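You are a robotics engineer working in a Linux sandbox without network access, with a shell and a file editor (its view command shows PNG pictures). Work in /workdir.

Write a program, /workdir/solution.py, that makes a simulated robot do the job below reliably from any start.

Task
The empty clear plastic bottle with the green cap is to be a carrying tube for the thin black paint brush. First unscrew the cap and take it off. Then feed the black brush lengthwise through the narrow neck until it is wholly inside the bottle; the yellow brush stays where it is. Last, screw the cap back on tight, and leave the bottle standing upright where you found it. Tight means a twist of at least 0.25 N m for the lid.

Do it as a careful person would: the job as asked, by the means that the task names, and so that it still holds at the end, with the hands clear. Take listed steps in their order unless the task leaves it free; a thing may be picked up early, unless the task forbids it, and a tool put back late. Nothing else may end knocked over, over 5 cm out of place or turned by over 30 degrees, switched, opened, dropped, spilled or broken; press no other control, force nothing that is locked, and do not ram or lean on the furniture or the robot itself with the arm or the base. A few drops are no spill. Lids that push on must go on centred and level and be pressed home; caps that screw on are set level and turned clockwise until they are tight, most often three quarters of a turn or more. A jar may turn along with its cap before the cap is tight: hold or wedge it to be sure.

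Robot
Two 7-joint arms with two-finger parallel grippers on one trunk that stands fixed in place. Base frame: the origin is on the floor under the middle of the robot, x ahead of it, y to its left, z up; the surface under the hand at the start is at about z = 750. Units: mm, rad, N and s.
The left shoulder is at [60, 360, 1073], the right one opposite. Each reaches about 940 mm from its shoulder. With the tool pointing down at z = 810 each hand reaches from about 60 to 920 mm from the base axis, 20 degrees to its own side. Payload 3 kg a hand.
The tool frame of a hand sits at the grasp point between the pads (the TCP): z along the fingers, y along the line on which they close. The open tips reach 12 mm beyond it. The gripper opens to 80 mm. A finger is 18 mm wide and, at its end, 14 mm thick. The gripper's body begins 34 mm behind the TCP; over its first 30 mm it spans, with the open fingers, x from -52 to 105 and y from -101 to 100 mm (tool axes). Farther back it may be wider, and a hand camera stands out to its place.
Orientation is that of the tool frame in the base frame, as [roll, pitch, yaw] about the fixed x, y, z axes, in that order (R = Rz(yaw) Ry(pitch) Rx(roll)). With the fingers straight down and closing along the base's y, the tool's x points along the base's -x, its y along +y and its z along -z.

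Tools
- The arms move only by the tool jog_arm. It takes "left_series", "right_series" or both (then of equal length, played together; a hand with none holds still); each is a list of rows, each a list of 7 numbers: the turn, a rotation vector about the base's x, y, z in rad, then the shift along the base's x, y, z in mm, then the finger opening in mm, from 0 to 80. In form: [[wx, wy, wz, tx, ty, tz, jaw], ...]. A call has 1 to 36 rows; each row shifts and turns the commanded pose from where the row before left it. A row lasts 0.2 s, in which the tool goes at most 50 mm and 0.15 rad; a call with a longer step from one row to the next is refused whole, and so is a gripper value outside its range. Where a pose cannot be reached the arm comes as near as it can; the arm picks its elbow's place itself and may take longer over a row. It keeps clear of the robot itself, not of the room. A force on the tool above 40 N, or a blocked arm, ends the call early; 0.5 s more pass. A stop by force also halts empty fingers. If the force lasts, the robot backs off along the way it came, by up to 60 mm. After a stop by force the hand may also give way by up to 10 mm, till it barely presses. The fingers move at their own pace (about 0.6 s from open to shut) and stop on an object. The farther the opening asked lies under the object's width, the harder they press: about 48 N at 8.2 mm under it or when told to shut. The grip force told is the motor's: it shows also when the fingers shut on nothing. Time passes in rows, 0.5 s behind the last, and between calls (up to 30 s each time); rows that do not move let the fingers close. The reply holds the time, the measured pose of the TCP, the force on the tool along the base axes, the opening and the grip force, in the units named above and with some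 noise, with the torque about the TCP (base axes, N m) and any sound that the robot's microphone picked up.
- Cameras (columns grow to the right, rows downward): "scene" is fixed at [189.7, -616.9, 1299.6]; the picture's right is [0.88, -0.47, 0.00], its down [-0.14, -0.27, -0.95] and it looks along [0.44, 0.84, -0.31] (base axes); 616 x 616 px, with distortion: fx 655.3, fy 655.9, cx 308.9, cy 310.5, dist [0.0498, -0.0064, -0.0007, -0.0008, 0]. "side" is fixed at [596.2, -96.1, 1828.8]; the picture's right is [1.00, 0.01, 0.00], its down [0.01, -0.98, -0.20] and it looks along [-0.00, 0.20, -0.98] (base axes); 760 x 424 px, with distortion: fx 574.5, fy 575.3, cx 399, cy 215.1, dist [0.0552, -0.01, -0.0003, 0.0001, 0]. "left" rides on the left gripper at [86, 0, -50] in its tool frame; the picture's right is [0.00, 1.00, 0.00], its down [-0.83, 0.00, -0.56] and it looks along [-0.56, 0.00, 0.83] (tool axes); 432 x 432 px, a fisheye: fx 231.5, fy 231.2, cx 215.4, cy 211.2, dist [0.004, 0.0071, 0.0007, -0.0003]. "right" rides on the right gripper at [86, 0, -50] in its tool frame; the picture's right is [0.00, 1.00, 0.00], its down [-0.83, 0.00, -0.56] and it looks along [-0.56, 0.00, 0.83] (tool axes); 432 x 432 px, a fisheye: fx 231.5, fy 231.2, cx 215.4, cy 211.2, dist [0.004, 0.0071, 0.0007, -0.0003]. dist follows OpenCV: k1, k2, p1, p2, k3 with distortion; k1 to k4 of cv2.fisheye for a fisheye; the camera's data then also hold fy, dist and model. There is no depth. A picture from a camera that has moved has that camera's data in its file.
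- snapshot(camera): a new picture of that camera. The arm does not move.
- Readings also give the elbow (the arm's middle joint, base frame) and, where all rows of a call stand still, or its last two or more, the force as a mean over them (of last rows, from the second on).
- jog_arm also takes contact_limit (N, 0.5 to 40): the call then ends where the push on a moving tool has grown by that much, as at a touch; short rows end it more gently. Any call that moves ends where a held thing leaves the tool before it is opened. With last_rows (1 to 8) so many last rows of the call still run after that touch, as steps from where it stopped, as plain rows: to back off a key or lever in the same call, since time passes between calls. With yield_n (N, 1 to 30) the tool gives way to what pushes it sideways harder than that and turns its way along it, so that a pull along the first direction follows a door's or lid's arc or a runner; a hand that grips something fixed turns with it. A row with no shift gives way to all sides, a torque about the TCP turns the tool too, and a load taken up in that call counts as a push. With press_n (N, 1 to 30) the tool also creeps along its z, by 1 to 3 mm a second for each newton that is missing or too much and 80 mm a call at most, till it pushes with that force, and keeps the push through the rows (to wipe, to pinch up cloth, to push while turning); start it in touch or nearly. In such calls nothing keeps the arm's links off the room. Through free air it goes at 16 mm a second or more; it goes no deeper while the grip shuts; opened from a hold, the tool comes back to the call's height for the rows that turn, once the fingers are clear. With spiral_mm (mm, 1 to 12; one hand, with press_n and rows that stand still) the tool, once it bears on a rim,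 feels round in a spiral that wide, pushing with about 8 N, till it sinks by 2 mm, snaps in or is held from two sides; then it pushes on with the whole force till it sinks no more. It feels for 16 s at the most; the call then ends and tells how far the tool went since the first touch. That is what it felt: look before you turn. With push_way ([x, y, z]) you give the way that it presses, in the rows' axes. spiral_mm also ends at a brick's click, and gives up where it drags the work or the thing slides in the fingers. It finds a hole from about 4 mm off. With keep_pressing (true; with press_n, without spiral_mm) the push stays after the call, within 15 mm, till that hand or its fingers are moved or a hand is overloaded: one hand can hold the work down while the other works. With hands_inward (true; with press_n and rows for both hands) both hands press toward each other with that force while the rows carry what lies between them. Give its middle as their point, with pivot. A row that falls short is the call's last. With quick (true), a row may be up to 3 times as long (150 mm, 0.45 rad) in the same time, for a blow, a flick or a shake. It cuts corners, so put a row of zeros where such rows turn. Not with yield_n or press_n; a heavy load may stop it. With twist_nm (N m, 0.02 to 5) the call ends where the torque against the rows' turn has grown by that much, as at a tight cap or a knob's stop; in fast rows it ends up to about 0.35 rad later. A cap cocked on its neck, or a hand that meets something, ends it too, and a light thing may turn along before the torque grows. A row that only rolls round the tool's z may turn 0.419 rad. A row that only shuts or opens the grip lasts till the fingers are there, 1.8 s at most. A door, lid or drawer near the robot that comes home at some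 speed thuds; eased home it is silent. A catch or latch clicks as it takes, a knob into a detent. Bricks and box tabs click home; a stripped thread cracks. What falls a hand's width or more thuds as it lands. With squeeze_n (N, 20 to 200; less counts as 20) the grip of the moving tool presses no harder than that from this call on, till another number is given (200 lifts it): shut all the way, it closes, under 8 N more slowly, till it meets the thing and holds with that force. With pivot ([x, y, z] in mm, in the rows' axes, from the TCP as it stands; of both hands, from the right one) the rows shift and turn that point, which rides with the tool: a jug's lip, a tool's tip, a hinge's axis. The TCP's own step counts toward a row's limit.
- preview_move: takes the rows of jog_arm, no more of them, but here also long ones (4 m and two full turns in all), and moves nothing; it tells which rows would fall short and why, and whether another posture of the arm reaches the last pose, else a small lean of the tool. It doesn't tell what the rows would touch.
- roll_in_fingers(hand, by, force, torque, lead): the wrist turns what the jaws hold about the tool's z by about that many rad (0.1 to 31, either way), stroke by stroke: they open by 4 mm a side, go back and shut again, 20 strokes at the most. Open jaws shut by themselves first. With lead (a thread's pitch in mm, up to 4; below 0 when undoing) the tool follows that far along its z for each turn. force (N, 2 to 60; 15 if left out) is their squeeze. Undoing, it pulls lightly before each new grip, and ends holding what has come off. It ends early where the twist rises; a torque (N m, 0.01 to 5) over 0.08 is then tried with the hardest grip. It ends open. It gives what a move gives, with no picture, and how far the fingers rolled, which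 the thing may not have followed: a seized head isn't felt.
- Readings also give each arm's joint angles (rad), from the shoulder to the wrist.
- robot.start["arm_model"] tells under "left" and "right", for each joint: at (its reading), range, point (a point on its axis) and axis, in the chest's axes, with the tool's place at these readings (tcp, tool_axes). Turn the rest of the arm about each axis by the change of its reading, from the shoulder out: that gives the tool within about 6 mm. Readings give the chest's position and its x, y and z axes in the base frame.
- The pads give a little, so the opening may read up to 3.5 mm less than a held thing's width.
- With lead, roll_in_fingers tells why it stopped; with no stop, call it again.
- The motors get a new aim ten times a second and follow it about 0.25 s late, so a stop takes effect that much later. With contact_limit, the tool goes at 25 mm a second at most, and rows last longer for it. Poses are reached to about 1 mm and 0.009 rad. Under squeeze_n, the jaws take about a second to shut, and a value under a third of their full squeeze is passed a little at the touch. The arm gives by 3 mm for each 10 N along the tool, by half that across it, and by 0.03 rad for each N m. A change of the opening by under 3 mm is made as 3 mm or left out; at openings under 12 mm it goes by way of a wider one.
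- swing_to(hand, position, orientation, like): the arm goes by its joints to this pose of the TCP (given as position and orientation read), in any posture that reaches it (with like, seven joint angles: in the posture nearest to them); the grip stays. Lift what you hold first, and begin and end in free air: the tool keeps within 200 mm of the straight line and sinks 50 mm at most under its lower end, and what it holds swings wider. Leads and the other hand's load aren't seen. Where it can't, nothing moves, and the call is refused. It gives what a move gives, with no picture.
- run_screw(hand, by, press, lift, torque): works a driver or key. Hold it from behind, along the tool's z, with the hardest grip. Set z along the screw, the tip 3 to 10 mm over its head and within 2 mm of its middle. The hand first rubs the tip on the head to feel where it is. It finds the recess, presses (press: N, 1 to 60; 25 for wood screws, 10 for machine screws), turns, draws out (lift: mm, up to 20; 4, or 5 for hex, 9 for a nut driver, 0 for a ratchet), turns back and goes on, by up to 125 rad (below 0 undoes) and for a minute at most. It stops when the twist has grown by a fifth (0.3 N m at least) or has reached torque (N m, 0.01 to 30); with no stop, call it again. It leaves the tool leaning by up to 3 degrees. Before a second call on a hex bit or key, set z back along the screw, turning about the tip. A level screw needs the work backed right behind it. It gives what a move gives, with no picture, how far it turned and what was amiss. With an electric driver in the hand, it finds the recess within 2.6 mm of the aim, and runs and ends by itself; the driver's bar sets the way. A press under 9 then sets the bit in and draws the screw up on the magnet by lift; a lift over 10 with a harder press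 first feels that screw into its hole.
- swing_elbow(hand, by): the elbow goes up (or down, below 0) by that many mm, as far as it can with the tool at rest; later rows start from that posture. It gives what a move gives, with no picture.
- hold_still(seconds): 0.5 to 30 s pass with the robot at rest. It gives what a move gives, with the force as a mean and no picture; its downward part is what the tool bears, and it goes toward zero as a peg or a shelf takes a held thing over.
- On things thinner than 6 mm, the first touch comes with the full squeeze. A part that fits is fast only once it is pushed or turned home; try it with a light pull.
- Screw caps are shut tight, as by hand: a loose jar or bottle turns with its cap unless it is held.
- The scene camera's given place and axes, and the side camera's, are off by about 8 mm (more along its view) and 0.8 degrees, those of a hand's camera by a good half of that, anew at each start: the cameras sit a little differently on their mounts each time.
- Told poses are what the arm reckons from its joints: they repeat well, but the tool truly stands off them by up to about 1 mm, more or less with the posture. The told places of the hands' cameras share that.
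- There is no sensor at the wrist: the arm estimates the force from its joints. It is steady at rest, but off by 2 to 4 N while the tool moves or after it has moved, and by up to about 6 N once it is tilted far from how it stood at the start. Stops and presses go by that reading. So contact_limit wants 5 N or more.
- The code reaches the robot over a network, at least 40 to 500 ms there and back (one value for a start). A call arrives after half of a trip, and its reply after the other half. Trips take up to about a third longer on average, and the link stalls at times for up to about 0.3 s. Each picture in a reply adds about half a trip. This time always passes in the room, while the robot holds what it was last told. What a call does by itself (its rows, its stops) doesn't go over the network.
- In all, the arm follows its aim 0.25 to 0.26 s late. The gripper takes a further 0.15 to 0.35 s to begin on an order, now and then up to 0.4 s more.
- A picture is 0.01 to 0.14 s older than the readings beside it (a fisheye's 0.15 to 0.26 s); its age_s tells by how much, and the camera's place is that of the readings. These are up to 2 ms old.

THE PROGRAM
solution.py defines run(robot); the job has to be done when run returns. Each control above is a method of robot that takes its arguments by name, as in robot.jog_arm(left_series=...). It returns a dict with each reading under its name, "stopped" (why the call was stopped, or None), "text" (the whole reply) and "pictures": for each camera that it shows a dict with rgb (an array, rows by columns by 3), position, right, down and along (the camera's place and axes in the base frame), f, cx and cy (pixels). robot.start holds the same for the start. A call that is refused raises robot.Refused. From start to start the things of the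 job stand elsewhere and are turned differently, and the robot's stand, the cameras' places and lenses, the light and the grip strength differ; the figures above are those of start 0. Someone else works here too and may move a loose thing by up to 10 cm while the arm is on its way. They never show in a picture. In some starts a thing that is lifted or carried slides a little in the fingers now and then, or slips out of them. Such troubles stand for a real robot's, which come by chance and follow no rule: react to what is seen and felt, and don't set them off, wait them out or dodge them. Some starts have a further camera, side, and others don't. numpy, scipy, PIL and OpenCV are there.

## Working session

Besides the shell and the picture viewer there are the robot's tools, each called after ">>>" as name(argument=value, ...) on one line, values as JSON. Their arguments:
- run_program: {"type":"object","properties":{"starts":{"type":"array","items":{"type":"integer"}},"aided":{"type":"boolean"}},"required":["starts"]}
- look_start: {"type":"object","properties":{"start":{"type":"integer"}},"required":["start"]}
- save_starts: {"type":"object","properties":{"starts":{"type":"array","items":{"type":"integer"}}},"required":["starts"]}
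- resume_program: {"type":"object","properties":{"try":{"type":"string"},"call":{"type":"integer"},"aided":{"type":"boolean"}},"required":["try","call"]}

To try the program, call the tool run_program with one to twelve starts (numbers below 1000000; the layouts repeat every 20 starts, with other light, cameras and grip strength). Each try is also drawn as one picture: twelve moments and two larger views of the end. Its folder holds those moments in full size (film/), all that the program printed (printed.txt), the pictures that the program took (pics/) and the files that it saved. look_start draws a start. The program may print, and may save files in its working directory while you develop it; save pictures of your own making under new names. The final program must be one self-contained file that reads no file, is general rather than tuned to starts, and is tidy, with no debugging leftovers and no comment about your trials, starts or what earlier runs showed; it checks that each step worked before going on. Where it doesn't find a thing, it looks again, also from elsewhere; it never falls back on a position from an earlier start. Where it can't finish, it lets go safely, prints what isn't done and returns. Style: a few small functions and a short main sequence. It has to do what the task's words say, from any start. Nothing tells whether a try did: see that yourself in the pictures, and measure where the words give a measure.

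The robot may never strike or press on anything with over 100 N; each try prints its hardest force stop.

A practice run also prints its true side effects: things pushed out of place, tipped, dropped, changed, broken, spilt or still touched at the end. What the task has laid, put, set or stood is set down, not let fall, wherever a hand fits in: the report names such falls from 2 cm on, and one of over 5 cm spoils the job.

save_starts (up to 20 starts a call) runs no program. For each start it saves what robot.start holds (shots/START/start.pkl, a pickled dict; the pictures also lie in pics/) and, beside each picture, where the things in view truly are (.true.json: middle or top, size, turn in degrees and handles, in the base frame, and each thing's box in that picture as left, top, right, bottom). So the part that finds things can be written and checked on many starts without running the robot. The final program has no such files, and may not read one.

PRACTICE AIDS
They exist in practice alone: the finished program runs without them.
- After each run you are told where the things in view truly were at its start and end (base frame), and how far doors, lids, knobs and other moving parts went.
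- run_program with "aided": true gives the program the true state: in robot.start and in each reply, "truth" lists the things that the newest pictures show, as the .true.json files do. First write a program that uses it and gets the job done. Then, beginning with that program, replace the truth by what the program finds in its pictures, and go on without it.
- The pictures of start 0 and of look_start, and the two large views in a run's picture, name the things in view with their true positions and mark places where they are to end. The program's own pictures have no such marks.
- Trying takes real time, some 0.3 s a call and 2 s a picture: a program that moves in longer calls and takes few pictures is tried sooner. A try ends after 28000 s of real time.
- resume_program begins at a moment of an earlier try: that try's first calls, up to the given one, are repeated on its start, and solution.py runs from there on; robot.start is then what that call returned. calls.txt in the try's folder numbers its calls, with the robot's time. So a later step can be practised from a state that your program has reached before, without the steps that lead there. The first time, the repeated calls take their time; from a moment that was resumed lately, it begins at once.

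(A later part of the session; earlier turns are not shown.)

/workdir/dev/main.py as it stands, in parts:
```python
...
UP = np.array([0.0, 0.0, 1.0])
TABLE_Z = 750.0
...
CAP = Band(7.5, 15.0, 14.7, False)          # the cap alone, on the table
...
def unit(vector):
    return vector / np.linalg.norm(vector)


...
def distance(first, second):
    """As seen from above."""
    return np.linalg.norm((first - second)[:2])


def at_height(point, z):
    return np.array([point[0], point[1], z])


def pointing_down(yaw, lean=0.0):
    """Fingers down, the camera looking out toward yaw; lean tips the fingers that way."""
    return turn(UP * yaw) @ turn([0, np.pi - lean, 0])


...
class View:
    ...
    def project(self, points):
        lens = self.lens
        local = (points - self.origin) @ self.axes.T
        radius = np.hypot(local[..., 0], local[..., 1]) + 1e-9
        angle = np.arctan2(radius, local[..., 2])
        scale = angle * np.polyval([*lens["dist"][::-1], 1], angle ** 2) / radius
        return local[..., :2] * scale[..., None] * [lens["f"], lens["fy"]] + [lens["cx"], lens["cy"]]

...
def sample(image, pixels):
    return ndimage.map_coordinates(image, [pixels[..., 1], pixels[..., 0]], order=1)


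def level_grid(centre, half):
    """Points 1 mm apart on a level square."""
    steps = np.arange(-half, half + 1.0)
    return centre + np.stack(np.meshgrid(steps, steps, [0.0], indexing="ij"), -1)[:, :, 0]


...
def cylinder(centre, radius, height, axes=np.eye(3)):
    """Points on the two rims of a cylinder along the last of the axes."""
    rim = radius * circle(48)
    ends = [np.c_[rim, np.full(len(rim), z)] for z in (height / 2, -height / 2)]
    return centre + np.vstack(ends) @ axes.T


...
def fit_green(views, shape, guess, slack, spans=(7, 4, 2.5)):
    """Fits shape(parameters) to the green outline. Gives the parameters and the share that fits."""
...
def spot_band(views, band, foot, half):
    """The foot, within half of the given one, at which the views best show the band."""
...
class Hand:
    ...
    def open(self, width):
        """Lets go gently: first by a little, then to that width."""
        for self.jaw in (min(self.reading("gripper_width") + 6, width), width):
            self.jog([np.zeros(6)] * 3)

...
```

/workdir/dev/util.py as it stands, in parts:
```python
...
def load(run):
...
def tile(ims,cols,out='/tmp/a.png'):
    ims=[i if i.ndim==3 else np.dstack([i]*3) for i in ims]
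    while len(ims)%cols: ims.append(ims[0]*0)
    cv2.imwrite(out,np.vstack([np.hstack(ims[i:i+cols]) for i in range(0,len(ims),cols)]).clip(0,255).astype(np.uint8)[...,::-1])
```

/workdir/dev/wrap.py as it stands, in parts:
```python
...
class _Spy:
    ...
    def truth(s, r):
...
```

```bash
cd /workdir; sed -n 330,900p dev/main.py
```

```text
        middle = bearing(point - self.shoulder) - 0.9
        offset = 0.0 if yaw is None else bearing(heading(yaw - middle))
        return pointing_down(middle + np.clip(offset, -2.8, 2.8), lean)

    def call(self, control, **arguments):
        """Runs a control and gives the reason why it stopped, or None."""
        reply = getattr(self.robot, control)(**arguments)
        self.readings.update(reply)
        return reply["stopped"]

    def jog(self, steps, **options):
        rows = [[*map(float, step), float(self.jaw)] for step in steps]
        for first in range(0, len(rows), 36):
            stopped = self.call("jog_arm", **{f"{self.side}_series": rows[first:first + 36]}, **options)
            if stopped:
                return stopped
        return None

    def glide(self, position, rotation=None, pace=40.0, **options):
        """Goes straight toward a pose, easing in and out; pace is the longest row."""
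        rotation = self.rotation if rotation is None else rotation
        way = np.r_[Rotation.from_matrix(rotation @ self.rotation.T).as_rotvec(), position - self.position]
        count = 1 + int(np.pi / 2 * max(np.linalg.norm(way[:3]) / 0.145, np.linalg.norm(way[3:]) / pace))
        shares = -np.diff(np.cos(np.linspace(0, np.pi, count + 1))) / 2
        return self.jog(np.outer(shares, way), **options)

    def move(self, position, rotation=None, **options):
        """Goes to a pose and makes sure of having come there."""
        for _ in range(2):
            stopped = self.glide(position, rotation, **options)
            if stopped:
                raise Setback(f"the {self.side} hand was stopped: {stopped}")
            if np.linalg.norm(position - self.position) < 3:
                return
        raise Setback(f"the {self.side} hand does not reach {position.round()}")

    def rise(self, z):
        if self.position[2] < z - 3:
            self.move(at_height(self.position, z))

    def travel(self, position, rotation, clear=CLEAR_Z):
        """Goes to a pose by a way that is no lower than clear and stays in the wrist's range."""
        far, turning = distance(position, self.position) > 60, angle_between(rotation, self.rotation)
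        if far or turning > 2:
            z = clear if far else TABLE_Z + 80
            over, easy = at_height(position, max(position[2], z)), self.down_at(position)
            self.rise(z)
            if turning > 0.2 and angle_between(self.rotation, easy) + angle_between(easy, rotation) > 3:
                self.move(over, easy)
            if position[2] < z:
                self.move(over, rotation)
        self.move(position, rotation)

    def touch_down(self, depth):
        """Sinks until it meets something, and eases off."""
        stopped = self.jog([[0, 0, 0, 0, 0, -2]] * int(depth / 2), contact_limit=5)
        if "force" not in (stopped or ""):
            raise Setback(f"the {self.side} hand felt no touch: {stopped}")
        self.jog([[0, 0, 0, 0, 0, 0.7]])

    def open(self, width):
        """Lets go gently: first by a little, then to that width."""
        for self.jaw in (min(self.reading("gripper_width") + 6, width), width):
            self.jog([np.zeros(6)] * 3)

    def grip(self, force, least, most):
        """Shuts the fingers and makes sure that a thing of the expected width is in them."""
        self.jaw = 0.0
        self.jog([np.zeros(6)], squeeze_n=force)
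        width = self.reading("gripper_width")
        if not least < width < most:
            self.open(80)
            raise Setback(f"the {self.side} hand shut to {width} mm")

    def look(self):
        self.call("hold_still", seconds=0.5)
        return View(self.robot.snapshot(camera=self.side)["pictures"][self.side], self.mount)

    def look_around(self, point):
        """Two views of a point from close above it, from different sides."""
        self.jaw, views = 80.0, []
        for yaw in (CAP_YAW + 1.8, CAP_YAW):
            self.travel(point + UP * 63, self.down_at(point, yaw))
            views.append(self.look())
        return views

    def calibrate(self):
        """Finds how the camera sits on its mount from where it sees the open finger pads."""
        view = self.look()
        x, y, z = PAD_CENTRE
        y += self.reading("gripper_width") / 2
        pads = self.position + np.array([[x, -y, z], [x, y, z]]) @ self.rotation.T
        seen = np.array([dark_centre(view, pixel) for pixel in view.project(pads)])

        def misfit(mount):
            gaps = View(view.lens, mount).project(pads) - seen
            return np.r_[gaps.ravel() / 0.2, mount[:3] / 6, mount[3:] / 0.005]

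        result = least_squares(misfit, self.mount)
        if result.cost > 20:
            raise Setback(f"the {self.side} camera does not show its finger pads clearly")
        self.mount = result.x


# ---------------------------------------------------------------- the steps

def crowded(point, room=155):
    """Whether the bottle at the work place, or the hand that holds it, is in the way at that point."""
    return distance(point, WORK_PLACE) < room or point[1] < WORK_PLACE[1] + 80


class Job:
    """The steps of the job and what is known of the bottle."""

    def __init__(self, robot):
        readings = dict(robot.start)
        self.left, self.right = (Hand(robot, side, readings) for side in ("left", "right"))
        self.foot = self.home = self.tight_z = self.empty = None
        self.band, self.opened = CAPPED, False

    def get_ready(self):
        for hand, y in ((self.left, 300), (self.right, -200)):
            hand.move(np.array([450, y, TABLE_Z + 480]), pointing_down(0))
            hand.calibrate()

    # The bottle, in the right hand.

    def find_bottle(self):
        right = self.right
        self.park_left()
        right.rise(TABLE_Z + 400)
        for x, y in [(450, -200), (650, -200), (550, 0), (400, -420), (650, -420)]:
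            right.move(np.array([x, y, TABLE_Z + 480]), pointing_down(0))
            foot = see_band([right.look()], self.band, np.array([x + 80, y, TABLE_Z]), 280)
            if foot is not None:
                self.foot = foot
                return
        raise Setback("the bottle is not to be seen")

    def face_bottle(self, back, up):
        """Looks at the bottle from where the right hand comes in. Tells whether it stands there."""
        for _ in range(3):
            rotation, expected = self.right.level_at(self.foot), at_height(self.foot, TABLE_Z)
            self.right.move(expected + UP * up - back * rotation[:, 2], rotation)
            foot = see_band([self.right.look()], self.band, expected, 40 if self.band.hollow else 130)
            if foot is None:
                return False
            self.foot = foot
            if distance(foot, expected) < 15:
                return True
        return False

    def take_bottle(self):
        right = self.right
        if self.foot is None or not self.face_bottle(130, 300):
            self.find_bottle()
            self.face_bottle(130, 360)
        if not self.face_bottle(85, 255):
            raise Setback("the bottle is not where it was seen")
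        right.move(self.foot + UP * WAIST - 3 * right.rotation[:, 2], pace=18)
        right.grip(25, 50, 66)
        if self.home is None:
            self.home = self.foot

    def release_bottle(self):
        right = self.right
        right.open(80)
        right.move(right.position - 60 * right.rotation[:, 2] + UP * 20, pace=15)

    def stand_bottle(self, place):
        """Stands the bottle there and keeps hold of it."""
        right, rotation = self.right, self.right.level_at(place)
        if not right.holding:
            self.take_bottle()
        if distance(self.foot, place) < 8:
            return
        self.empty = None
        try:
            right.move(right.position + UP * 12, pace=6)
            right.move(place + UP * (WAIST + 12) - 3 * rotation[:, 2], rotation, pace=20)
            right.touch_down(24)
            self.foot = place
        except Setback:
            self.foot = at_height(right.position, TABLE_Z)
            right.glide(self.foot + UP * WAIST, contact_limit=5)
            self.release_bottle()
            raise

    def return_bottle(self):
        self.park_left()
        self.stand_bottle(self.home)
        self.release_bottle()
        if not self.face_bottle(130, 300) or distance(self.foot, self.home) > 10:
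            raise Setback("the bottle does not stand where it was found")

    def park_left(self):
        if distance(self.left.position, PARK) > 10:
            self.left.travel(PARK, pointing_down(0))

    def make_room(self, point):
        """Stands the bottle aside if it is near that point."""
        if distance(point, self.foot) < 300:
            self.park_left()
            self.stand_bottle(max(SIDE_PLACES, key=lambda place: distance(place, point)))

    def search(self, name, see, first):
        """Looks over the table until see(view, place) finds the thing, at last with the bottle aside."""
        left = self.left
        left.jaw = 80.0
        for _ in range(2):
            for place in [first, *LOOKOUTS]:
                left.travel(place + UP * 310, left.down_at(place, -0.9))
                found = see(left.look(), place)
                if found is not None:
                    return found
            self.make_room(WORK_PLACE)
        raise Setback(f"the {name} is not to be seen")

    def look_at_neck(self):
        """Has the bottle held at the work place and measures its neck. Tells whether the cap is on."""
        self.stand_bottle(WORK_PLACE)
        views = self.left.look_around(self.foot + UP * RING.middle)
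        self.band = CAPPED if see_capped(views, self.foot) else RING
        foot = see_band(views, self.band, self.foot, 25, z_slack=5)
        if foot is None or distance(foot, self.right.position + 3 * self.right.rotation[:, 2]) > 6:
            self.park_left()
            self.release_bottle()
            raise Setback("the bottle does not stand upright in the fingers")
        self.foot = foot
        return self.band is CAPPED

    # The cap, in the left hand.

    def lift_cap_off(self):
        """Unscrews the cap, unless it lies loose on the neck and comes with a light pull."""
        left, grip = self.left, self.foot + UP * (TIGHT_CAP + CAP_GRIP)
        left.jaw = 50.0
        left.move(grip + UP * 20)
        left.move(grip, pace=8)
        left.grip(40, 27, 36)
        if self.opened and not left.glide(grip + UP * 28, contact_limit=6):
            return
        self.opened = True
        stopped = left.call("roll_in_fingers", hand="left", by=-25, force=30, lead=-3)
        if "come off" not in (stopped or "") or left.glide(left.position + UP * 20, contact_limit=10):
            left.open(50)
            raise Setback(f"the cap does not come off: {stopped}")

    def grip_cap(self, middle, rotation):
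        left = self.left
        grip = middle - rotation[:, 2] * (CAP_GRIP + 0.7) + UP * 10 * (1 + rotation[2, 2])
        left.travel(grip + UP * 45, rotation)
        left.jaw = 50.0
        left.move(grip, pace=12)
        left.grip(40, 13, 36)

    def set_cap_down(self, rotation=None):
        left = self.left
        clear = CLEAR_Z if distance(self.foot, WORK_PLACE) < 150 else TABLE_Z + 50
        left.travel(CAP_PLACE + UP * 34, left.rotation if rotation is None else rotation, clear)
        left.touch_down(26)
        left.open(50)

    def take_cap_off(self):
        """Ends with the neck bare and measured and the left hand empty."""
        if self.left.holding:
            self.set_cap_down()
        if self.look_at_neck():
            self.tight_z = self.tight_z or self.foot[2]
            self.lift_cap_off()
            self.set_cap_down()
            if self.look_at_neck():
                raise Setback("the cap is still on the bottle")

    def cap_pose(self, views, place):
        seen = see_loose_cap(views, place)
        if seen is None:
            raise Setback("the cap is not where it was seen")
        return seen

    def fetch_cap(self, place):
        """Brings the cap to its place from far out or from beside the bottle."""
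        left, rotation = self.left, pointing_down(bearing(place - self.left.shoulder), 0.5)
        self.make_room(place)
        left.travel(place + UP * 70, rotation)
        self.grip_cap(self.cap_pose([left.look()], place)[0], rotation)
        self.set_cap_down()

    def tip_cap(self, middle, top):
        """Turns a cap that does not stand on its opening by up to a quarter turn toward that."""
        self.make_room(middle)
        yaw, lean = (-1.0, 0.55) if top[2] < -0.5 else (bearing(-top), 0.1)
        self.grip_cap(middle, self.left.down_at(middle, yaw, lean))
        self.set_cap_down(self.left.down_at(CAP_PLACE, 1.2, -1.0))

    def pick_cap(self):
        """Takes the cap from above, after setting it upright in a free place if need be."""
        left = self.left
        for _ in range(7):
            place = self.search("cap", lambda view, near: see_green_spot(view, near, self.foot), CAP_PLACE)
            if crowded(place) or distance(place, left.shoulder) > 760:
                self.fetch_cap(place)
                continue
            middle, top = self.cap_pose(left.look_around(place + UP * CAP.middle), place)
            if top[2] < 0.5:
                self.tip_cap(middle, top)
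            elif distance(self.foot, WORK_PLACE) > 15:
                self.park_left()
                self.look_at_neck()
            else:
                return self.grip_cap(middle, left.down_at(middle, CAP_YAW))
        raise Setback("the cap does not stay upright")

    def held_cap(self, lean=1.0):
        """Where the middle of the cap is, from the TCP."""
        left = self.left
        seen = see_held_cap(left.look(), left.position, left.rotation)
        if seen is None or seen[0][2] > CAP_GRIP + 6.5 or seen[1] > lean:
            raise Setback("the cap does not sit well in the fingers")
        x, _, z = seen[0]
        return left.rotation @ [x if abs(x) > 3 else 0, 0, z]

    def seat_cap(self):
        left, tight = self.left, self.foot + UP * TIGHT_CAP
        left.travel(tight + UP * 36, pointing_down(CAP_YAW))
        left.move(tight + UP * 17 - self.held_cap(0.08), pace=8)
        left.touch_down(22)
        if (left.position + self.held_cap())[2] > tight[2] + 7.5:
            left.jog([np.zeros(6)] * 3, press_n=8, spiral_mm=5)
            if (left.position + self.held_cap())[2] > tight[2] + 7.5:
                raise Setback("the cap does not go onto the neck")

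    def put_cap_on(self):
        left = self.left
        self.take_cap_off()
        self.pick_cap()
        self.seat_cap()
        stopped = left.call("roll_in_fingers", hand="left", by=15, force=30, lead=3, torque=0.45)
        left.open(60)
        if "torque asked" not in (stopped or ""):
            raise Setback(f"the cap did not get tight: {stopped}")
        if not self.look_at_neck() or self.foot[2] > self.tight_z + 2:
            raise Setback("the cap is not all the way down")

    # The brush, in the left hand.

    def pick_brush(self):
        """Takes the brush by its ferrule, the handle pointing away from the camera."""
        left = self.left
        thin, thick = self.search("black brush", see_brush, BRUSH_PLACE)
        for _ in range(3):
            expected = thick
            if crowded(thick, 200):
                self.make_room(thick)
            left.travel(at_height(thick, TABLE_Z + 90), left.down_at(thick, bearing(thin - thick)))
            ends = see_brush(left.look(), (thin + thick) / 2, 200)
            if ends is None:
                raise Setback("the black brush is not where it was seen")
            thin, thick = ends
            if distance(thick, expected) < 15:
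                break
        left.jaw = 26.0
        grip = at_height(thick + unit(thick - thin) * FERRULE_GRIP, TABLE_Z + FINGER_TIP + 10)
        left.move(grip, left.down_at(grip, bearing(thin - thick), 0.05), pace=25)
        left.touch_down(18)
        left.grip(30, 2, 9)
        left.move(left.position + UP * 40, pace=15)

    def lay_brush_down(self):
        left = self.left
        left.rise(TABLE_Z + MOUTH + 200)
        left.move(at_height(BRUSH_PLACE, left.position[2]), pointing_down(0))
        left.move(BRUSH_PLACE + UP * 65, pointing_down(-np.pi / 2))
        left.touch_down(60)
        left.open(26)

    def aim_brush(self):
        """Hangs the brush plumb over the mouth. Gives its tip in the tool frame."""
        left, tip = self.left, np.array([-HANDLE_LENGTH - FERRULE_GRIP + 3, 0, 17])
        for _ in range(4):
            rotation = left.level_at(self.foot) @ turn([0, -np.arctan2(tip[2] - 10, -tip[0]), 0])
            left.move(self.foot + UP * (MOUTH + 55) - rotation @ tip, rotation)
            expected, tip = tip, see_brush_tip(left.look(), left.position, left.rotation)
            if tip is None:
                break
            if np.linalg.norm(tip - expected) < 4:
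                return tip
        raise Setback("the brush does not hang well in the fingers")

    def brush_inside(self, half):
        return self.empty is not None and see_inside(self.right.look(), self.empty, self.foot, half)

    def feed_brush(self):
        left = self.left
        if left.holding:
            self.lay_brush_down()
            self.look_at_neck()
        elif self.brush_inside(25):
            return
        self.pick_brush()
        left.travel(BRUSH_PLACE + UP * 280, pointing_down(0))
        left.move(left.position, left.level_at(WORK_PLACE))
        self.stand_bottle(WORK_PLACE)
        self.empty = self.right.look()
        left.rise(self.foot[2] + MOUTH + 200)
        tip = self.aim_brush()
        left.move(self.foot + UP * (MOUTH + 10) - left.rotation @ tip, pace=20)
        stopped = left.glide(at_height(left.position, self.foot[2] + MOUTH + 15), pace=8, contact_limit=6)
        if stopped or not self.brush_inside(8):
            raise Setback("the brush did not go through the neck")
        left.open(20)
        left.move(left.position + UP * 60 - 100 * left.rotation[:, 2])
        if not self.brush_inside(25):
            raise Setback("the brush is not in the bottle")

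    # Setbacks.

    def attempt(self, step, tries=5):
        """Runs a step, and again after a setback. Tells whether it is done."""
        for _ in range(tries):
            try:
                step()
                return True
            except (Setback, self.left.robot.Refused) as reason:
                print(f"{step.__name__}: {reason}")
                self.left.call("hold_still", seconds=1)
        return False

    def let_go(self):
        if self.left.holding:
            self.set_cap_down() if self.left.reading("gripper_width") > 12 else self.lay_brush_down()
        self.park_left()
        if self.right.holding:
            self.return_bottle()


def run(robot):
    job = Job(robot)
    steps = [job.get_ready, job.take_cap_off, job.feed_brush, job.put_cap_on, job.return_bottle]
    while steps and job.attempt(steps[0]):
        steps.pop(0)
    if steps:
        job.attempt(job.let_go, tries=2)
        print("Not done:", ", ".join(step.__name__ for step in steps))
```

```bash
cd /workdir; cat dev/util.py; cat dev/wrap.py; cat dev/x_slip.py; cat dev/ev.sh dev/lg.sh; ls runs | tail -40
```

```text
import sys; sys.path.insert(0,'/workdir/dev')
import pickle, numpy as np, cv2, glob
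import main as M
from main import *
np.set_printoptions(precision=2,suppress=True,linewidth=200)
def mount(e):
    w,cam,pic,r,t=e
    class H(M.Hand):
        def __init__(s): s.side=cam; s.readings=r; s.mount=np.zeros(6)
        def look(s): return M.View(pic,s.mount)
    h=H(); h.calibrate(); return h.mount
def load(run):
    L=pickle.load(open(f'/workdir/runs/{run}/log.pkl','rb')); m={}
    for e in L:
        if e[1] not in m: m[e[1]]=mount(e)
    out=[]
    for w,cam,pic,r,t in L:
        v=M.View(pic,m[cam]); v.where=w; v.cam=cam; v.r=r; v.truth={x['name'][:3]:x for x in t or []}
        v.p=np.array(r[cam+'_position']); v.R=Rotation.from_euler('xyz',r[cam+'_orientation']).as_matrix(); out.append(v)
    return out
def tile(ims,cols,out='/tmp/a.png'):
    ims=[i if i.ndim==3 else np.dstack([i]*3) for i in ims]
    while len(ims)%cols: ims.append(ims[0]*0)
    cv2.imwrite(out,np.vstack([np.hstack(ims[i:i+cols]) for i in range(0,len(ims),cols)]).clip(0,255).astype(np.uint8)[...,::-1])


# ======== development wrapper ========
import pickle as _pk, sys as _sys, traceback as _tb
_LOG = []; _PICS = []; _EXTRA = True
def _log(*a): _LOG.append(' '.join(str(x) for x in a))
def _where():
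    f = _sys._getframe(2); names = []
    while f:
        if isinstance(f.f_locals.get('self'), Job): names.append(f.f_code.co_name)
        f = f.f_back
    return '/'.join(reversed(names))
def _rel(r, h, t):
    R = Rotation.from_euler('xyz', r[h + '_orientation']).as_matrix()
    return ((np.array(t['centre']) - r[h + '_position']) @ R).round(1).tolist()
class _Spy:
    def __init__(s, robot):
        s.r = robot; s.start = robot.start; s.Refused = robot.Refused; s.last = robot.start; s.n = 0
    def truth(s, r):
        if 'truth' in r:
            out = []
            for t in r['truth']:
                n = t['name']
                if n[0] == 'y': continue
                e = ''
                if n == 'lid' and 25 < s.last['left_gripper_width'] < 34: e = 'in%s' % _rel(s.last, 'left', t)
                if n[0] == 'b' and s.last['left_gripper_width'] < 10: e = 'inL%s' % _rel(s.last, 'left', t)
                out.append('%s%s y%d t%d %s' % (n[:4], [int(x) for x in t['centre']], t['yaw'], t['tilt'], e))
            _log('      truth', ' | '.join(out))
    def __getattr__(s, name):
        def f(**k):
            w = _where()
            try: r = getattr(s.r, name)(**k)
            except s.Refused as e:
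                _log('REFUSED', w, name, e); raise
            s.n += 1
            if name == 'snapshot':
                _PICS.append((w, k['camera'], r['pictures'][k['camera']], {a: b for a, b in s.last.items() if a != 'pictures'}, r.get('truth')))
                _log('%3d' % s.n, w, 'snap', k['camera'], '#%d' % (len(_PICS) - 1)); s.truth(r)
                return r
            if name == 'preview_move':
                _log('%3d' % s.n, w, name, r['text']); return r
            s.last = r
            if name == 'hold_still': return r
            h = k.get('hand') or ('left' if 'left_series' in k else 'right')
            ex = [l for l in r['text'].split('\n') if not l.startswith(('left', 'right', 'chest', 'time', 'stopped'))]
            o = {a: b for a, b in k.items() if 'series' not in a and a != 'hand'}
            _log('%3d' % s.n, 't%.0f' % r['time'], w, name[:4], h[0].upper(), r[h + '_position'], 'w', r[h + '_gripper_width'], 'F', r[h + '_force'], 'Tz', r[h + '_wrist_torque'][2],
                 'q', np.round(r[h + '_joint angles'], 1).tolist(), o or '', ex or '', 'STOP ' + r['stopped'] if r['stopped'] else '')
            return r
        return f
def _watch(name):
    g = globals()[name]
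    def f(*a, **k):
        r = g(*a, **k); _log('      ', name, None if r is None else ([np.round(x, 2).tolist() for x in r] if isinstance(r, tuple) else np.round(np.array(r, float), 2).tolist())); return r
    globals()[name] = f
for _n in list(globals()):
    if _n == 'fit_green' or _n.startswith('see_'): _watch(_n)
_init = Setback.__init__
def _sb(self, *a):
    _log('SETBACK', *a); _init(self, *a)
Setback.__init__ = _sb
_run = run
def run(robot):
    try: _run(_Spy(robot))
    except Exception: _log(_tb.format_exc()); print(_tb.format_exc()[-600:])
    open('log.txt', 'w').write('\n'.join(_LOG) + '\n'); _pk.dump(_PICS, open('log.pkl', 'wb'))

_glide = Hand.glide; _plan = {}
def _g(self, position, rotation=None, pace=40.0, **o):
    if not _plan:
        _plan['rng'] = rng = np.random.default_rng(int(self.robot.start['pictures']['left']['rgb'].sum()) + SEED)
        _plan['cap'] = int(rng.choice([2, 3, 3, 3, 4, 5, 6, 6])); _plan['brush'] = int(rng.integers(2, 8))
        _plan['bottle'] = int(rng.choice([2, 4, 6, 99]))
        _log('PLAN', _plan)
    if self.holding:
        kind = 'bottle' if self.side == 'right' else 'cap' if self.reading('gripper_width') > 12 else 'brush'
        _plan[kind] -= 1
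        if _plan[kind] == 0:
            f = _plan['rng'].uniform(0.05, 0.9)
            R = self.rotation if rotation is None else turn(f * Rotation.from_matrix(rotation @ self.rotation.T).as_rotvec()) @ self.rotation
            _glide(self, self.position + f * (position - self.position), R, pace)
            self.jaw = 50. if self.side == 'left' else 66.; self.jog([np.zeros(6)]); self.jaw = 0.; self.jog([np.zeros(6)] * 3)
            _log('DROPPED', kind, self.position)
            return 'test drop of ' + kind
    return _glide(self, position, rotation, pace, **o)
Hand.glide = _g
SEED = 0
#!/bin/bash
# ev.sh run from_pattern nlines : compact log after the first match
sed -e 's/ q \[[^]]*\]//' -e 's/ Tz [-0-9.]*//' -e 's/attempt\///' -e 's/STOP stopped in row [0-9]* ([a-z ]*): the force on the tool changed.*/TOUCH/' -e 's/; the commanded pose.*//' -e 's/ jog_//' -e 's/take_cap_off/TCO/; s/put_cap_on/PCO/; s/feed_brush/FB/' -e "s/{'contact_limit': 5}//" /workdir/runs/$1/log.txt | grep -v "fit_green" | awk -v p="$2" -v k="${4:-1}" '$0~p{c++} c>=k' | head -${3:-30} | cut -c1-${5:-170}
#!/bin/bash
# lg.sh run pattern : compact log lines
sed -e 's/ q \[[^]]*\]//' -e 's/ Tz [-0-9.]*//' -e 's/; the commanded pose is now the measured one//' /workdir/runs/$1/log.txt | awk -v p="$2" '/^ *[0-9]+ /{on=($0~p)} on||/SETBACK|REFUSED/' | cut -c1-${3:-200}
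012_start21
012_start22
012_start23
012_start27
012_start29
012_start34
012_start39
013_start22
013_start27
013_start34
013_start39
014_start21
014_start22
014_start27
014_start29
014_start34
014_start39
015_start40
015_start41
015_start42
015_start43
015_start44
015_start45
015_start46
015_start47
016_start48
016_start49
016_start50
016_start51
016_start52
017_start42
017_start44
017_start45
017_start47
017_start53
017_start54
017_start55
017_start56
017_start57
017_start58
```

```bash
cd /workdir; cat > /tmp/c1.py <<'E'
import sys; sys.path.insert(0,'/workdir/dev')
from util import *
import os
data=[]
for run in sorted(os.listdir('runs')):
    if int(run[:3])<11 or not os.path.exists(f'runs/{run}/log.pkl'): continue
    try: V=load(run)
    except Exception as e: print(run,e); continue
    for i in range(len(V)-1):
        a,b=V[i],V[i+1]
        if a.cam=='left' and b.cam=='left' and a.where.endswith('pick_cap') and b.where.endswith('pick_cap') and 'lid' in a.truth and a.p[2]<850 and b.p[2]<850 and distance(a.p,b.p)<5:
            data.append((run,i,a,b,a.truth['lid']))
pickle.dump(data,open('/tmp/caps.pkl','wb'))
print(len(data))
for run,i,a,b,t in data: print(run,i,np.round(t['centre']),t['tilt'])
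E
python3 /tmp/c1.py
```

```text
27
017_start42 23 [595. 178. 758.] 180
017_start42 26 [587. -56. 766.] 90
017_start42 29 [591. -46. 758.] 0
017_start42 34 [591. -46. 758.] 0
017_start44 22 [591. -48. 758.] 0
017_start44 27 [591. -48. 758.] 0
017_start45 25 [594. -52. 758.] 0
017_start45 30 [594. -52. 758.] 0
017_start47 23 [593. -50. 758.] 0
017_start47 28 [342.  66. 758.] 180
017_start47 33 [342.  66. 758.] 180
017_start47 39 [342.  66. 758.] 180
017_start47 47 [590. -49. 758.] 180
017_start53 24 [592. -55. 758.] 0
017_start53 29 [592. -55. 758.] 0
017_start54 19 [591. -48. 758.] 0
017_start54 24 [538. -18. 758.] 0
017_start56 22 [594. -53. 758.] 0
017_start56 29 [594. -53. 758.] 0
017_start57 19 [590. -49. 758.] 0
017_start57 24 [590. -48. 758.] 0
017_start58 17 [760. 101. 758.] 180
017_start58 22 [694.  13. 758.] 180
017_start58 29 [694.  13. 758.] 180
017_start58 32 [589. -56. 766.] 89
017_start58 35 [591. -53. 758.] 0
017_start58 40 [591. -53. 758.] 0
```

```bash
cd /workdir; cat > /tmp/c1.py <<'E'
import sys; sys.path.insert(0,'/workdir/dev')
from util import *
import os
data=[]
for run in sorted(os.listdir('runs')):
    if not os.path.exists(f'runs/{run}/log.pkl'): continue
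    try: V=load(run)
    except Exception as e: continue
    for i in range(len(V)-1):
        a,b=V[i],V[i+1]
        if a.cam=='left' and b.cam=='left' and 'lid' in a.truth and a.truth['lid']['centre'][2]<775 and a.p[2]<850 and b.p[2]<850 and distance(a.p,b.p)<5 and distance(a.p,np.array(a.truth['lid']['centre']))<30:
            data.append((run,i,a,b,a.truth['lid']))
pickle.dump(data,open('/tmp/caps.pkl','wb'))
print(len(data), [ (d[4]['tilt']) for d in data])
ims=[]
for run,i,a,b,t in data:
    if t['tilt']>170 or len(ims)<16:
        for v in (a,b):
            u,w=v.project(np.array(t['centre'])).round().astype(int)
            im=cv2.resize(v.rgb[w-40:w+40,u-40:u+40],None,fx=2,fy=2,interpolation=cv2.INTER_CUBIC).copy()
            cv2.putText(im,f"{run[-7:]} t{t['tilt']}",(2,12),0,0.4,(255,255,0),1); ims.append(im)
tile(ims,8)
E
python3 /tmp/c1.py
```

```text
93 [0, 0, 0, 0, 0, 0, 0, 0, 0, 0, 0, 0, 0, 0, 0, 0, 0, 0, 0, 90, 90, 90, 0, 0, 0, 90, 90, 90, 0, 0, 0, 90, 90, 90, 0, 0, 0, 90, 90, 90, 0, 0, 0, 89, 89, 89, 0, 0, 0, 90, 90, 90, 180, 90, 0, 0, 0, 0, 0, 0, 0, 0, 0, 0, 0, 0, 0, 0, 180, 90, 0, 0, 0, 0, 0, 0, 0, 180, 180, 0, 0, 0, 0, 0, 0, 0, 0, 180, 180, 180, 89, 0, 0]
```

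View /tmp/a.png

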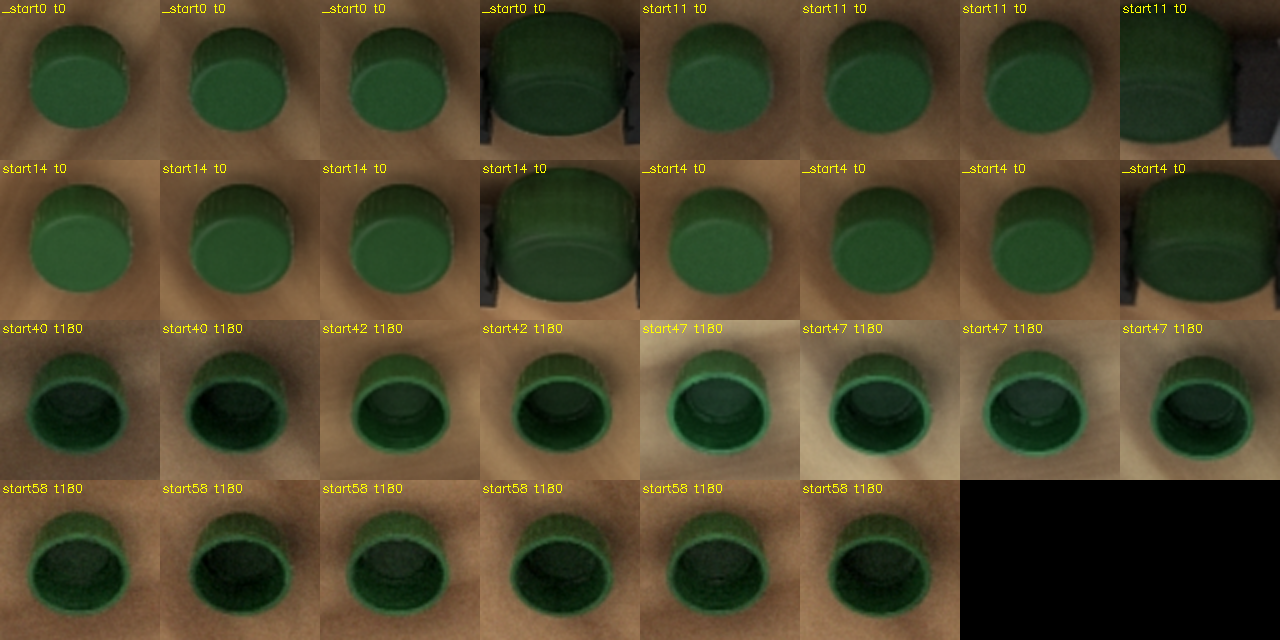

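```bash
cd /workdir; cat > /tmp/c2.py <<'E'
import sys; sys.path.insert(0,'/workdir/dev')
from util import *
data=pickle.load(open('/tmp/caps.pkl','rb'))
from multiprocessing import Pool
def f(d):
    run,i,a,b,t=d
    views=[a,b]; place=at_height(np.array(t['centre']),750)
    if b.p[2]<800: return None
    fits = []
    for lean, height, yaws in ((np.pi, CAP.middle, [0]), (np.pi / 2, CAP.radius, np.arange(4) * np.pi / 4)):
        def shape(pose):
            return cylinder(pose[:3], CAP.radius, CAP.height, pointing_down(pose[3], lean))
        guess = spot_band(views, CAP._replace(middle=height), place, 40) + UP * height
        for yaw in yaws:
            pose, share = fit_green(views, shape, np.r_[guess, yaw], np.array([10, 10, 3, 1]), (12, 6, 3))
            fits.append((share, pose[:3], at_height(pose, TABLE_Z + height), pointing_down(pose[3], lean)))
    share, centre, middle, axes = max(fits, key=lambda fit: fit[0])
    view = max(views, key=lambda view: abs(unit(view.origin - centre) @ axes[:, 2]))
    facing = axes[:, 2] * np.sign((view.origin - centre) @ axes[:, 2])
    end = centre + facing * CAP.height / 2 + level_grid(np.zeros(3), 6) @ axes.T
    wall = cylinder(centre, CAP.radius - 2, CAP.height - 2, axes)
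    rim = cylinder(centre+facing*CAP.height/2, CAP.radius - 1.5, 0, axes)
    end, wall, rim = (sample(view.rgb[..., 1].astype(float), view.project(points)) for points in (end, wall, rim))
    return run,t['tilt'],round(share,2),round(abs(facing[2])),round(np.percentile(end,20)/np.percentile(wall,90),2),round(np.percentile(end,20)/np.percentile(rim,70),2), round(abs(unit(view.origin - centre) @ axes[:, 2]),2)
R=[r for r in Pool(4).map(f,data) if r]
for r in sorted(R,key=lambda r:(r[1],r[4])):
    if r[1]>0 or r[4]<0.92: print(r)
print(len(R))
E
python3 /tmp/c2.py
```

```text
('015_start42', 0, np.float64(1.0), 1, np.float64(0.9), np.float64(0.97), np.float64(0.81))
('017_start45', 0, np.float64(1.0), 1, np.float64(0.9), np.float64(0.96), np.float64(0.8))
('014_start39', 0, np.float64(0.98), 1, np.float64(0.91), np.float64(0.96), np.float64(0.8))
('015_start43', 0, np.float64(0.98), 1, np.float64(0.91), np.float64(0.97), np.float64(0.82))
('015_start46', 0, np.float64(0.98), 1, np.float64(0.91), np.float64(0.94), np.float64(0.81))
('017_start42', 0, np.float64(1.0), 1, np.float64(0.91), np.float64(0.97), np.float64(0.81))
('017_start58', 0, np.float64(1.0), 1, np.float64(0.91), np.float64(0.98), np.float64(0.81))
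('017_start58', 0, np.float64(0.98), 1, np.float64(0.91), np.float64(0.96), np.float64(0.81))
('014_start34', 89, np.float64(0.88), 0, np.float64(0.17), np.float64(0.35), np.float64(0.43))
('017_start58', 89, np.float64(0.97), 0, np.float64(0.22), np.float64(0.4), np.float64(0.6))
('014_start34', 89, np.float64(0.89), 0, np.float64(0.56), np.float64(0.81), np.float64(0.59))
('014_start34', 89, np.float64(0.85), 0, np.float64(0.58), np.float64(0.85), np.float64(0.61))
('014_start27', 90, np.float64(0.93), 0, np.float64(0.15), np.float64(0.4), np.float64(0.43))
('014_start21', 90, np.float64(0.96), 0, np.float64(0.16), np.float64(0.38), np.float64(0.42))
('014_start29', 90, np.float64(0.97), 0, np.float64(0.16), np.float64(0.38), np.float64(0.41))
('014_start39', 90, np.float64(0.99), 0, np.float64(0.17), np.float64(0.41), np.float64(0.41))
('017_start42', 90, np.float64(0.98), 0, np.float64(0.17), np.float64(0.35), np.float64(0.61))
('014_start22', 90, np.float64(0.99), 0, np.float64(0.18), np.float64(0.41), np.float64(0.42))
('015_start40', 90, np.float64(0.82), 0, np.float64(0.18), np.float64(0.39), np.float64(0.62))
('014_start27', 90, np.float64(0.99), 0, np.float64(0.53), np.float64(0.75), np.float64(0.62))
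('014_start22', 90, np.float64(0.93), 0, np.float64(0.54), np.float64(0.75), np.float64(0.62))
('014_start22', 90, np.float64(0.99), 0, np.float64(0.54), np.float64(0.75), np.float64(0.62))
('014_start39', 90, np.float64(0.96), 0, np.float64(0.54), np.float64(0.8), np.float64(0.59))
('014_start27', 90, np.float64(0.98), 0, np.float64(0.55), np.float64(0.79), np.float64(0.62))
('014_start39', 90, np.float64(0.99), 0, np.float64(0.55), np.float64(0.81), np.float64(0.59))
('014_start21', 90, np.float64(0.85), 0, np.float64(0.58), np.float64(0.81), np.float64(0.59))
('014_start21', 90, np.float64(0.97), 0, np.float64(0.59), np.float64(0.8), np.float64(0.6))
('014_start29', 90, np.float64(0.87), 0, np.float64(0.61), np.float64(0.85), np.float64(0.6))
('014_start29', 90, np.float64(1.0), 0, np.float64(0.62), np.float64(0.86), np.float64(0.6))
('017_start42', 180, np.float64(0.99), 1, np.float64(0.31), np.float64(0.25), np.float64(0.79))
('017_start58', 180, np.float64(0.99), 1, np.float64(0.31), np.float64(0.25), np.float64(0.8))
('017_start58', 180, np.float64(0.98), 1, np.float64(0.33), np.float64(0.25), np.float64(0.81))
('015_start40', 180, np.float64(0.88), 1, np.float64(0.39), np.float64(0.37), np.float64(0.78))
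('017_start47', 180, np.float64(0.98), 1, np.float64(0.51), np.float64(0.4), np.float64(0.81))
('017_start58', 180, np.float64(0.92), 1, np.float64(0.51), np.float64(0.41), np.float64(0.81))
('017_start47', 180, np.float64(0.97), 1, np.float64(0.52), np.float64(0.4), np.float64(0.81))
88
```

```bash
cd /workdir; grep -n "SETBACK\|DROPPED" runs/017_start55/log.txt | cut -c1-150; grep -E "^ *(6[0-9]|7[0-9]|8[0-9]) " runs/017_start55/log.txt | sed -e 's/ F \[[^]]*\]//' -e 's/ Tz [-0-9.]*//' -e 's/attempt\///' | cut -c1-230
```

```text
50:DROPPED cap [589.8 -50.6 914.2]
51:SETBACK the left hand was stopped: test drop of cap
80:DROPPED brush [ 479.7  179.4 1030.8]
81:SETBACK the left hand was stopped: test drop of brush
118:SETBACK the left hand does not reach [ 500. -191. 1031.]
121:SETBACK the left hand does not reach [ 500. -191. 1031.]
124:SETBACK the left hand does not reach [ 500. -191. 1031.]
127:SETBACK the left hand does not reach [ 500. -191. 1031.]
130:SETBACK the left hand does not reach [ 500. -191. 1031.]
133:SETBACK the left hand does not reach [ 450.  300. 1230.]
136:SETBACK the left hand does not reach [ 450.  300. 1230.]
 60 t133 feed_brush jog_ L [480.1, 179.1, 1030.8] w 4.6 q [0.2, -0.2, 0.2, 2.4, 0.1, 0.9, 0.4]   
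 61 t136 feed_brush jog_ L [480.0, 179.4, 1030.6] w 4.6 q [0.1, 0.0, 0.0, 2.2, 0.7, 1.4, 0.4]   
 62 t137 feed_brush jog_ L [479.6, 179.4, 1030.9] w 50.2 q [0.1, 0.0, 0.0, 2.2, 0.7, 1.4, 0.4]  ['heard: thud, thud'] 
 63 t140 feed_brush jog_ L [479.7, 179.4, 1030.8] w 0.2 q [0.1, 0.0, 0.0, 2.2, 0.7, 1.4, 0.4]   
 65 t146 feed_brush/pick_brush/search jog_ L [479.5, 179.4, 1059.4] w 79.9 q [0.2, -0.3, 0.1, 2.4, 0.1, 1.0, -0.5]   
 67 feed_brush/pick_brush/search snap left #11
 68 t151 feed_brush/pick_brush jog_ L [430.3, 159.8, 841.0] w 79.9 q [0.2, 0.1, 0.3, 2.7, -0.1, 0.4, 0.9]   
 70 feed_brush/pick_brush snap left #12
 71 t154 feed_brush/pick_brush jog_ L [419.9, 156.5, 772.1] w 43.9 q [0.4, 0.3, 0.0, 2.6, -0.4, 0.1, 1.1]   
 72 t156 feed_brush/pick_brush jog_ L [419.4, 156.3, 763.1] w 25.9 q [0.4, 0.4, 0.0, 2.6, -0.4, 0.1, 1.1] {'contact_limit': 5}  STOP stopped in row 6 (left hand): the force on the tool changed by as much as was asked; the commande
 73 t156 feed_brush/pick_brush jog_ L [419.6, 156.1, 764.4] w 25.9 q [0.4, 0.4, 0.0, 2.6, -0.4, 0.1, 1.1]   
 74 t159 feed_brush/pick_brush jog_ L [419.6, 156.2, 763.5] w 4.6 q [0.4, 0.4, 0.0, 2.6, -0.4, 0.1, 1.1] {'squeeze_n': 30}  
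 75 t160 feed_brush/pick_brush jog_ L [419.5, 156.5, 804.0] w 4.6 q [0.3, 0.2, 0.1, 2.7, -0.3, 0.2, 1.1]   
 76 t163 feed_brush jog_ L [419.2, 156.3, 1030.0] w 4.6 q [0.3, -0.4, 0.2, 2.6, 0.1, 0.9, 0.8]   
 77 t164 feed_brush jog_ L [480.4, 180.1, 1030.0] w 4.6 q [0.3, -0.2, 0.1, 2.4, 0.0, 0.9, 0.4]   
 78 t169 feed_brush jog_ L [480.3, 179.7, 1029.8] w 4.6 q [0.1, 0.2, -0.2, 2.4, 1.3, 1.8, 0.6]   
 80 feed_brush snap right #13
 81 t172 feed_brush jog_ L [480.3, 179.6, 1185.3] w 4.6 q [0.1, -0.1, -0.2, 2.3, 1.4, 1.8, 0.9]   
 82 t176 feed_brush/aim_brush jog_ L [501.7, -181.2, 1187.2] w 4.6 q [0.4, 0.2, 0.2, 1.9, 1.7, 1.1, 1.0]   
 84 feed_brush/aim_brush snap left #14
 85 t179 feed_brush jog_ L [504.4, -181.4, 1142.8] w 4.6 q [0.4, 0.3, 0.2, 1.9, 1.7, 1.1, 0.9]   
 86 t186 feed_brush jog_ L [503.8, -181.4, 999.8] w 4.6 q [0.5, 0.5, 0.2, 1.9, 1.8, 1.2, 0.7] {'contact_limit': 6}  
 88 feed_brush/brush_inside snap right #15
 89 t189 feed_brush jog_ L [503.8, -181.4, 1000.0] w 10.6 q [0.5, 0.5, 0.2, 1.9, 1.8, 1.2, 0.7]   
```

```bash
cd /workdir; sed -n 108,122p runs/017_start55/log.txt | sed -e 's/ F \[[^]]*\]//' -e 's/ Tz [-0-9.]*//' -e 's/attempt\///' | cut -c1-420; python3 - <<'E'
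import pickle
s=pickle.load(open('shots/0/start.pkl','rb'))
print(s['arm_model']['left'])
E
echo; grep -E "^ *(3[0-9]|4[0-9]) " runs/012_start21/log.txt | head -3 | cut -c1-200; grep -A6 "brush_inside snap" runs/012_start21/log.txt | grep " q "| sed -e 's/ F \[[^]]*\]//' -e 's/ Tz [-0-9.]*//' -e 's/attempt\///' | cut -c1-220
```

```text
      truth soda[501, -191, 868] y-31 t0  | blac[501, -191, 942] y10 t1 inL[-57.4, 0.3, 12.9] | lid[589, -51, 758] y-28 t0 
       see_inside 1.0
 89 t189 feed_brush jog_ L [503.8, -181.4, 1000.0] w 10.6 q [0.5, 0.5, 0.2, 1.9, 1.8, 1.2, 0.7]   
 90 t191 feed_brush jog_ L [503.8, -181.4, 1000.0] w 19.7 q [0.5, 0.5, 0.2, 1.9, 1.8, 1.2, 0.7]   
 91 t192 feed_brush jog_ L [526.4, -84.5, 1064.6] w 19.7 q [0.3, 0.3, 0.2, 2.0, 1.7, 1.3, 0.8]   
 93 feed_brush/brush_inside snap right #16
      truth soda[501, -191, 868] y-31 t0  | blac[502, -185, 845] y10 t5  | lid[589, -51, 758] y-28 t0 
       see_inside 1.0
 94 t199 put_cap_on/take_cap_off/look_at_neck jog_ L [508.5, -155.2, 1041.4] w 79.9 q [1.0, 0.5, -0.1, 1.4, 2.9, -0.6, 1.7]   
 95 t200 put_cap_on/take_cap_off/look_at_neck jog_ L [507.8, -154.9, 1040.7] w 79.9 q [1.0, 0.5, -0.1, 1.4, 2.9, -0.6, 1.7]   
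SETBACK the left hand does not reach [ 500. -191. 1031.]
 97 t203 put_cap_on/take_cap_off/look_at_neck jog_ L [506.0, -154.1, 1037.4] w 79.9 q [1.1, 0.6, -0.2, 1.4, 2.9, -0.6, 1.8]   
 98 t205 put_cap_on/take_cap_off/look_at_neck jog_ L [503.0, -151.5, 1030.9] w 79.9 q [1.2, 0.6, -0.3, 1.4, 2.9, -0.6, 2.1]   
SETBACK the left hand does not reach [ 500. -191. 1031.]
100 t208 put_cap_on/take_cap_off/look_at_neck jog_ L [503.4, -150.9, 1031.3] w 79.9 q [1.2, 0.6, -0.3, 1.4, 2.9, -0.6, 2.1]   
{'at': [0.19164, -0.30072, 0.16249, 1.88321, 0.04869, 1.55596, 0.34592], 'range': [[-2.86234, 2.86234], [-1.72788, 1.72788], [-2.86234, 2.86234], [0.10472, 3.03687], [-2.86234, 2.86234], [-0.57596, 3.12414], [-3.64774, 2.07694]], 'point': [[60.0, 360.0, 0.0], [60.0, 360.0, 0.0], [-31.9, 377.8, 301.8], [41.9, 349.9, 325.9], [402.9, 215.4, 402.4], [402.9, 215.4, 402.4], [485.6, 185.5, 295.3]], 'axis': [[0.0, 0.0, -1.0], [0.1905, 0.9817, 0.0], [0.2907, -0.0564, -0.9551], [0.3398, 0.9393, 0.0479], [-0.9405, 0.3394, 0.0156], [0.3394, 0.9406, -0.0008], [0.0009, 0.0005, 1.0]], 'slides': [False, False, False, False, False, False, False], 'tcp': [485.5, 185.5, 195.3], 'tool_axes': [[-1.0, 0.0004, 0.0009], [0.0004, 1.0, -0.0005], [-0.0009, -0.0005, -1.0]]}

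 30 t49 attempt/take_cap_off/unscrew_cap jog_ L [498.4, -189.6, 1005.0] w 50.0 F [0.1, -0.4, 0.2] Tz 0.05 q [0.4, 0.6, 0.6, 1.5, -0.4, 1.2, -1.0]   
 31 t50 attempt/take_cap_off/unscrew_cap jog_ L [498.2, -189.9, 984.8] w 50.0 F [-0.6, 0.8, 0.4] Tz 0.22 q [0.4, 0.6, 0.6, 1.5, -0.4, 1.1, -1.0]   
 32 t52 attempt/take_cap_off/unscrew_cap jog_ L [498.4, -189.8, 984.9] w 30.5 F [0.6, 0.6, 0.2] Tz 0.22 q [0.4, 0.6, 0.6, 1.5, -0.4, 1.1, -1.0] {'squeeze_n': 40}  
```

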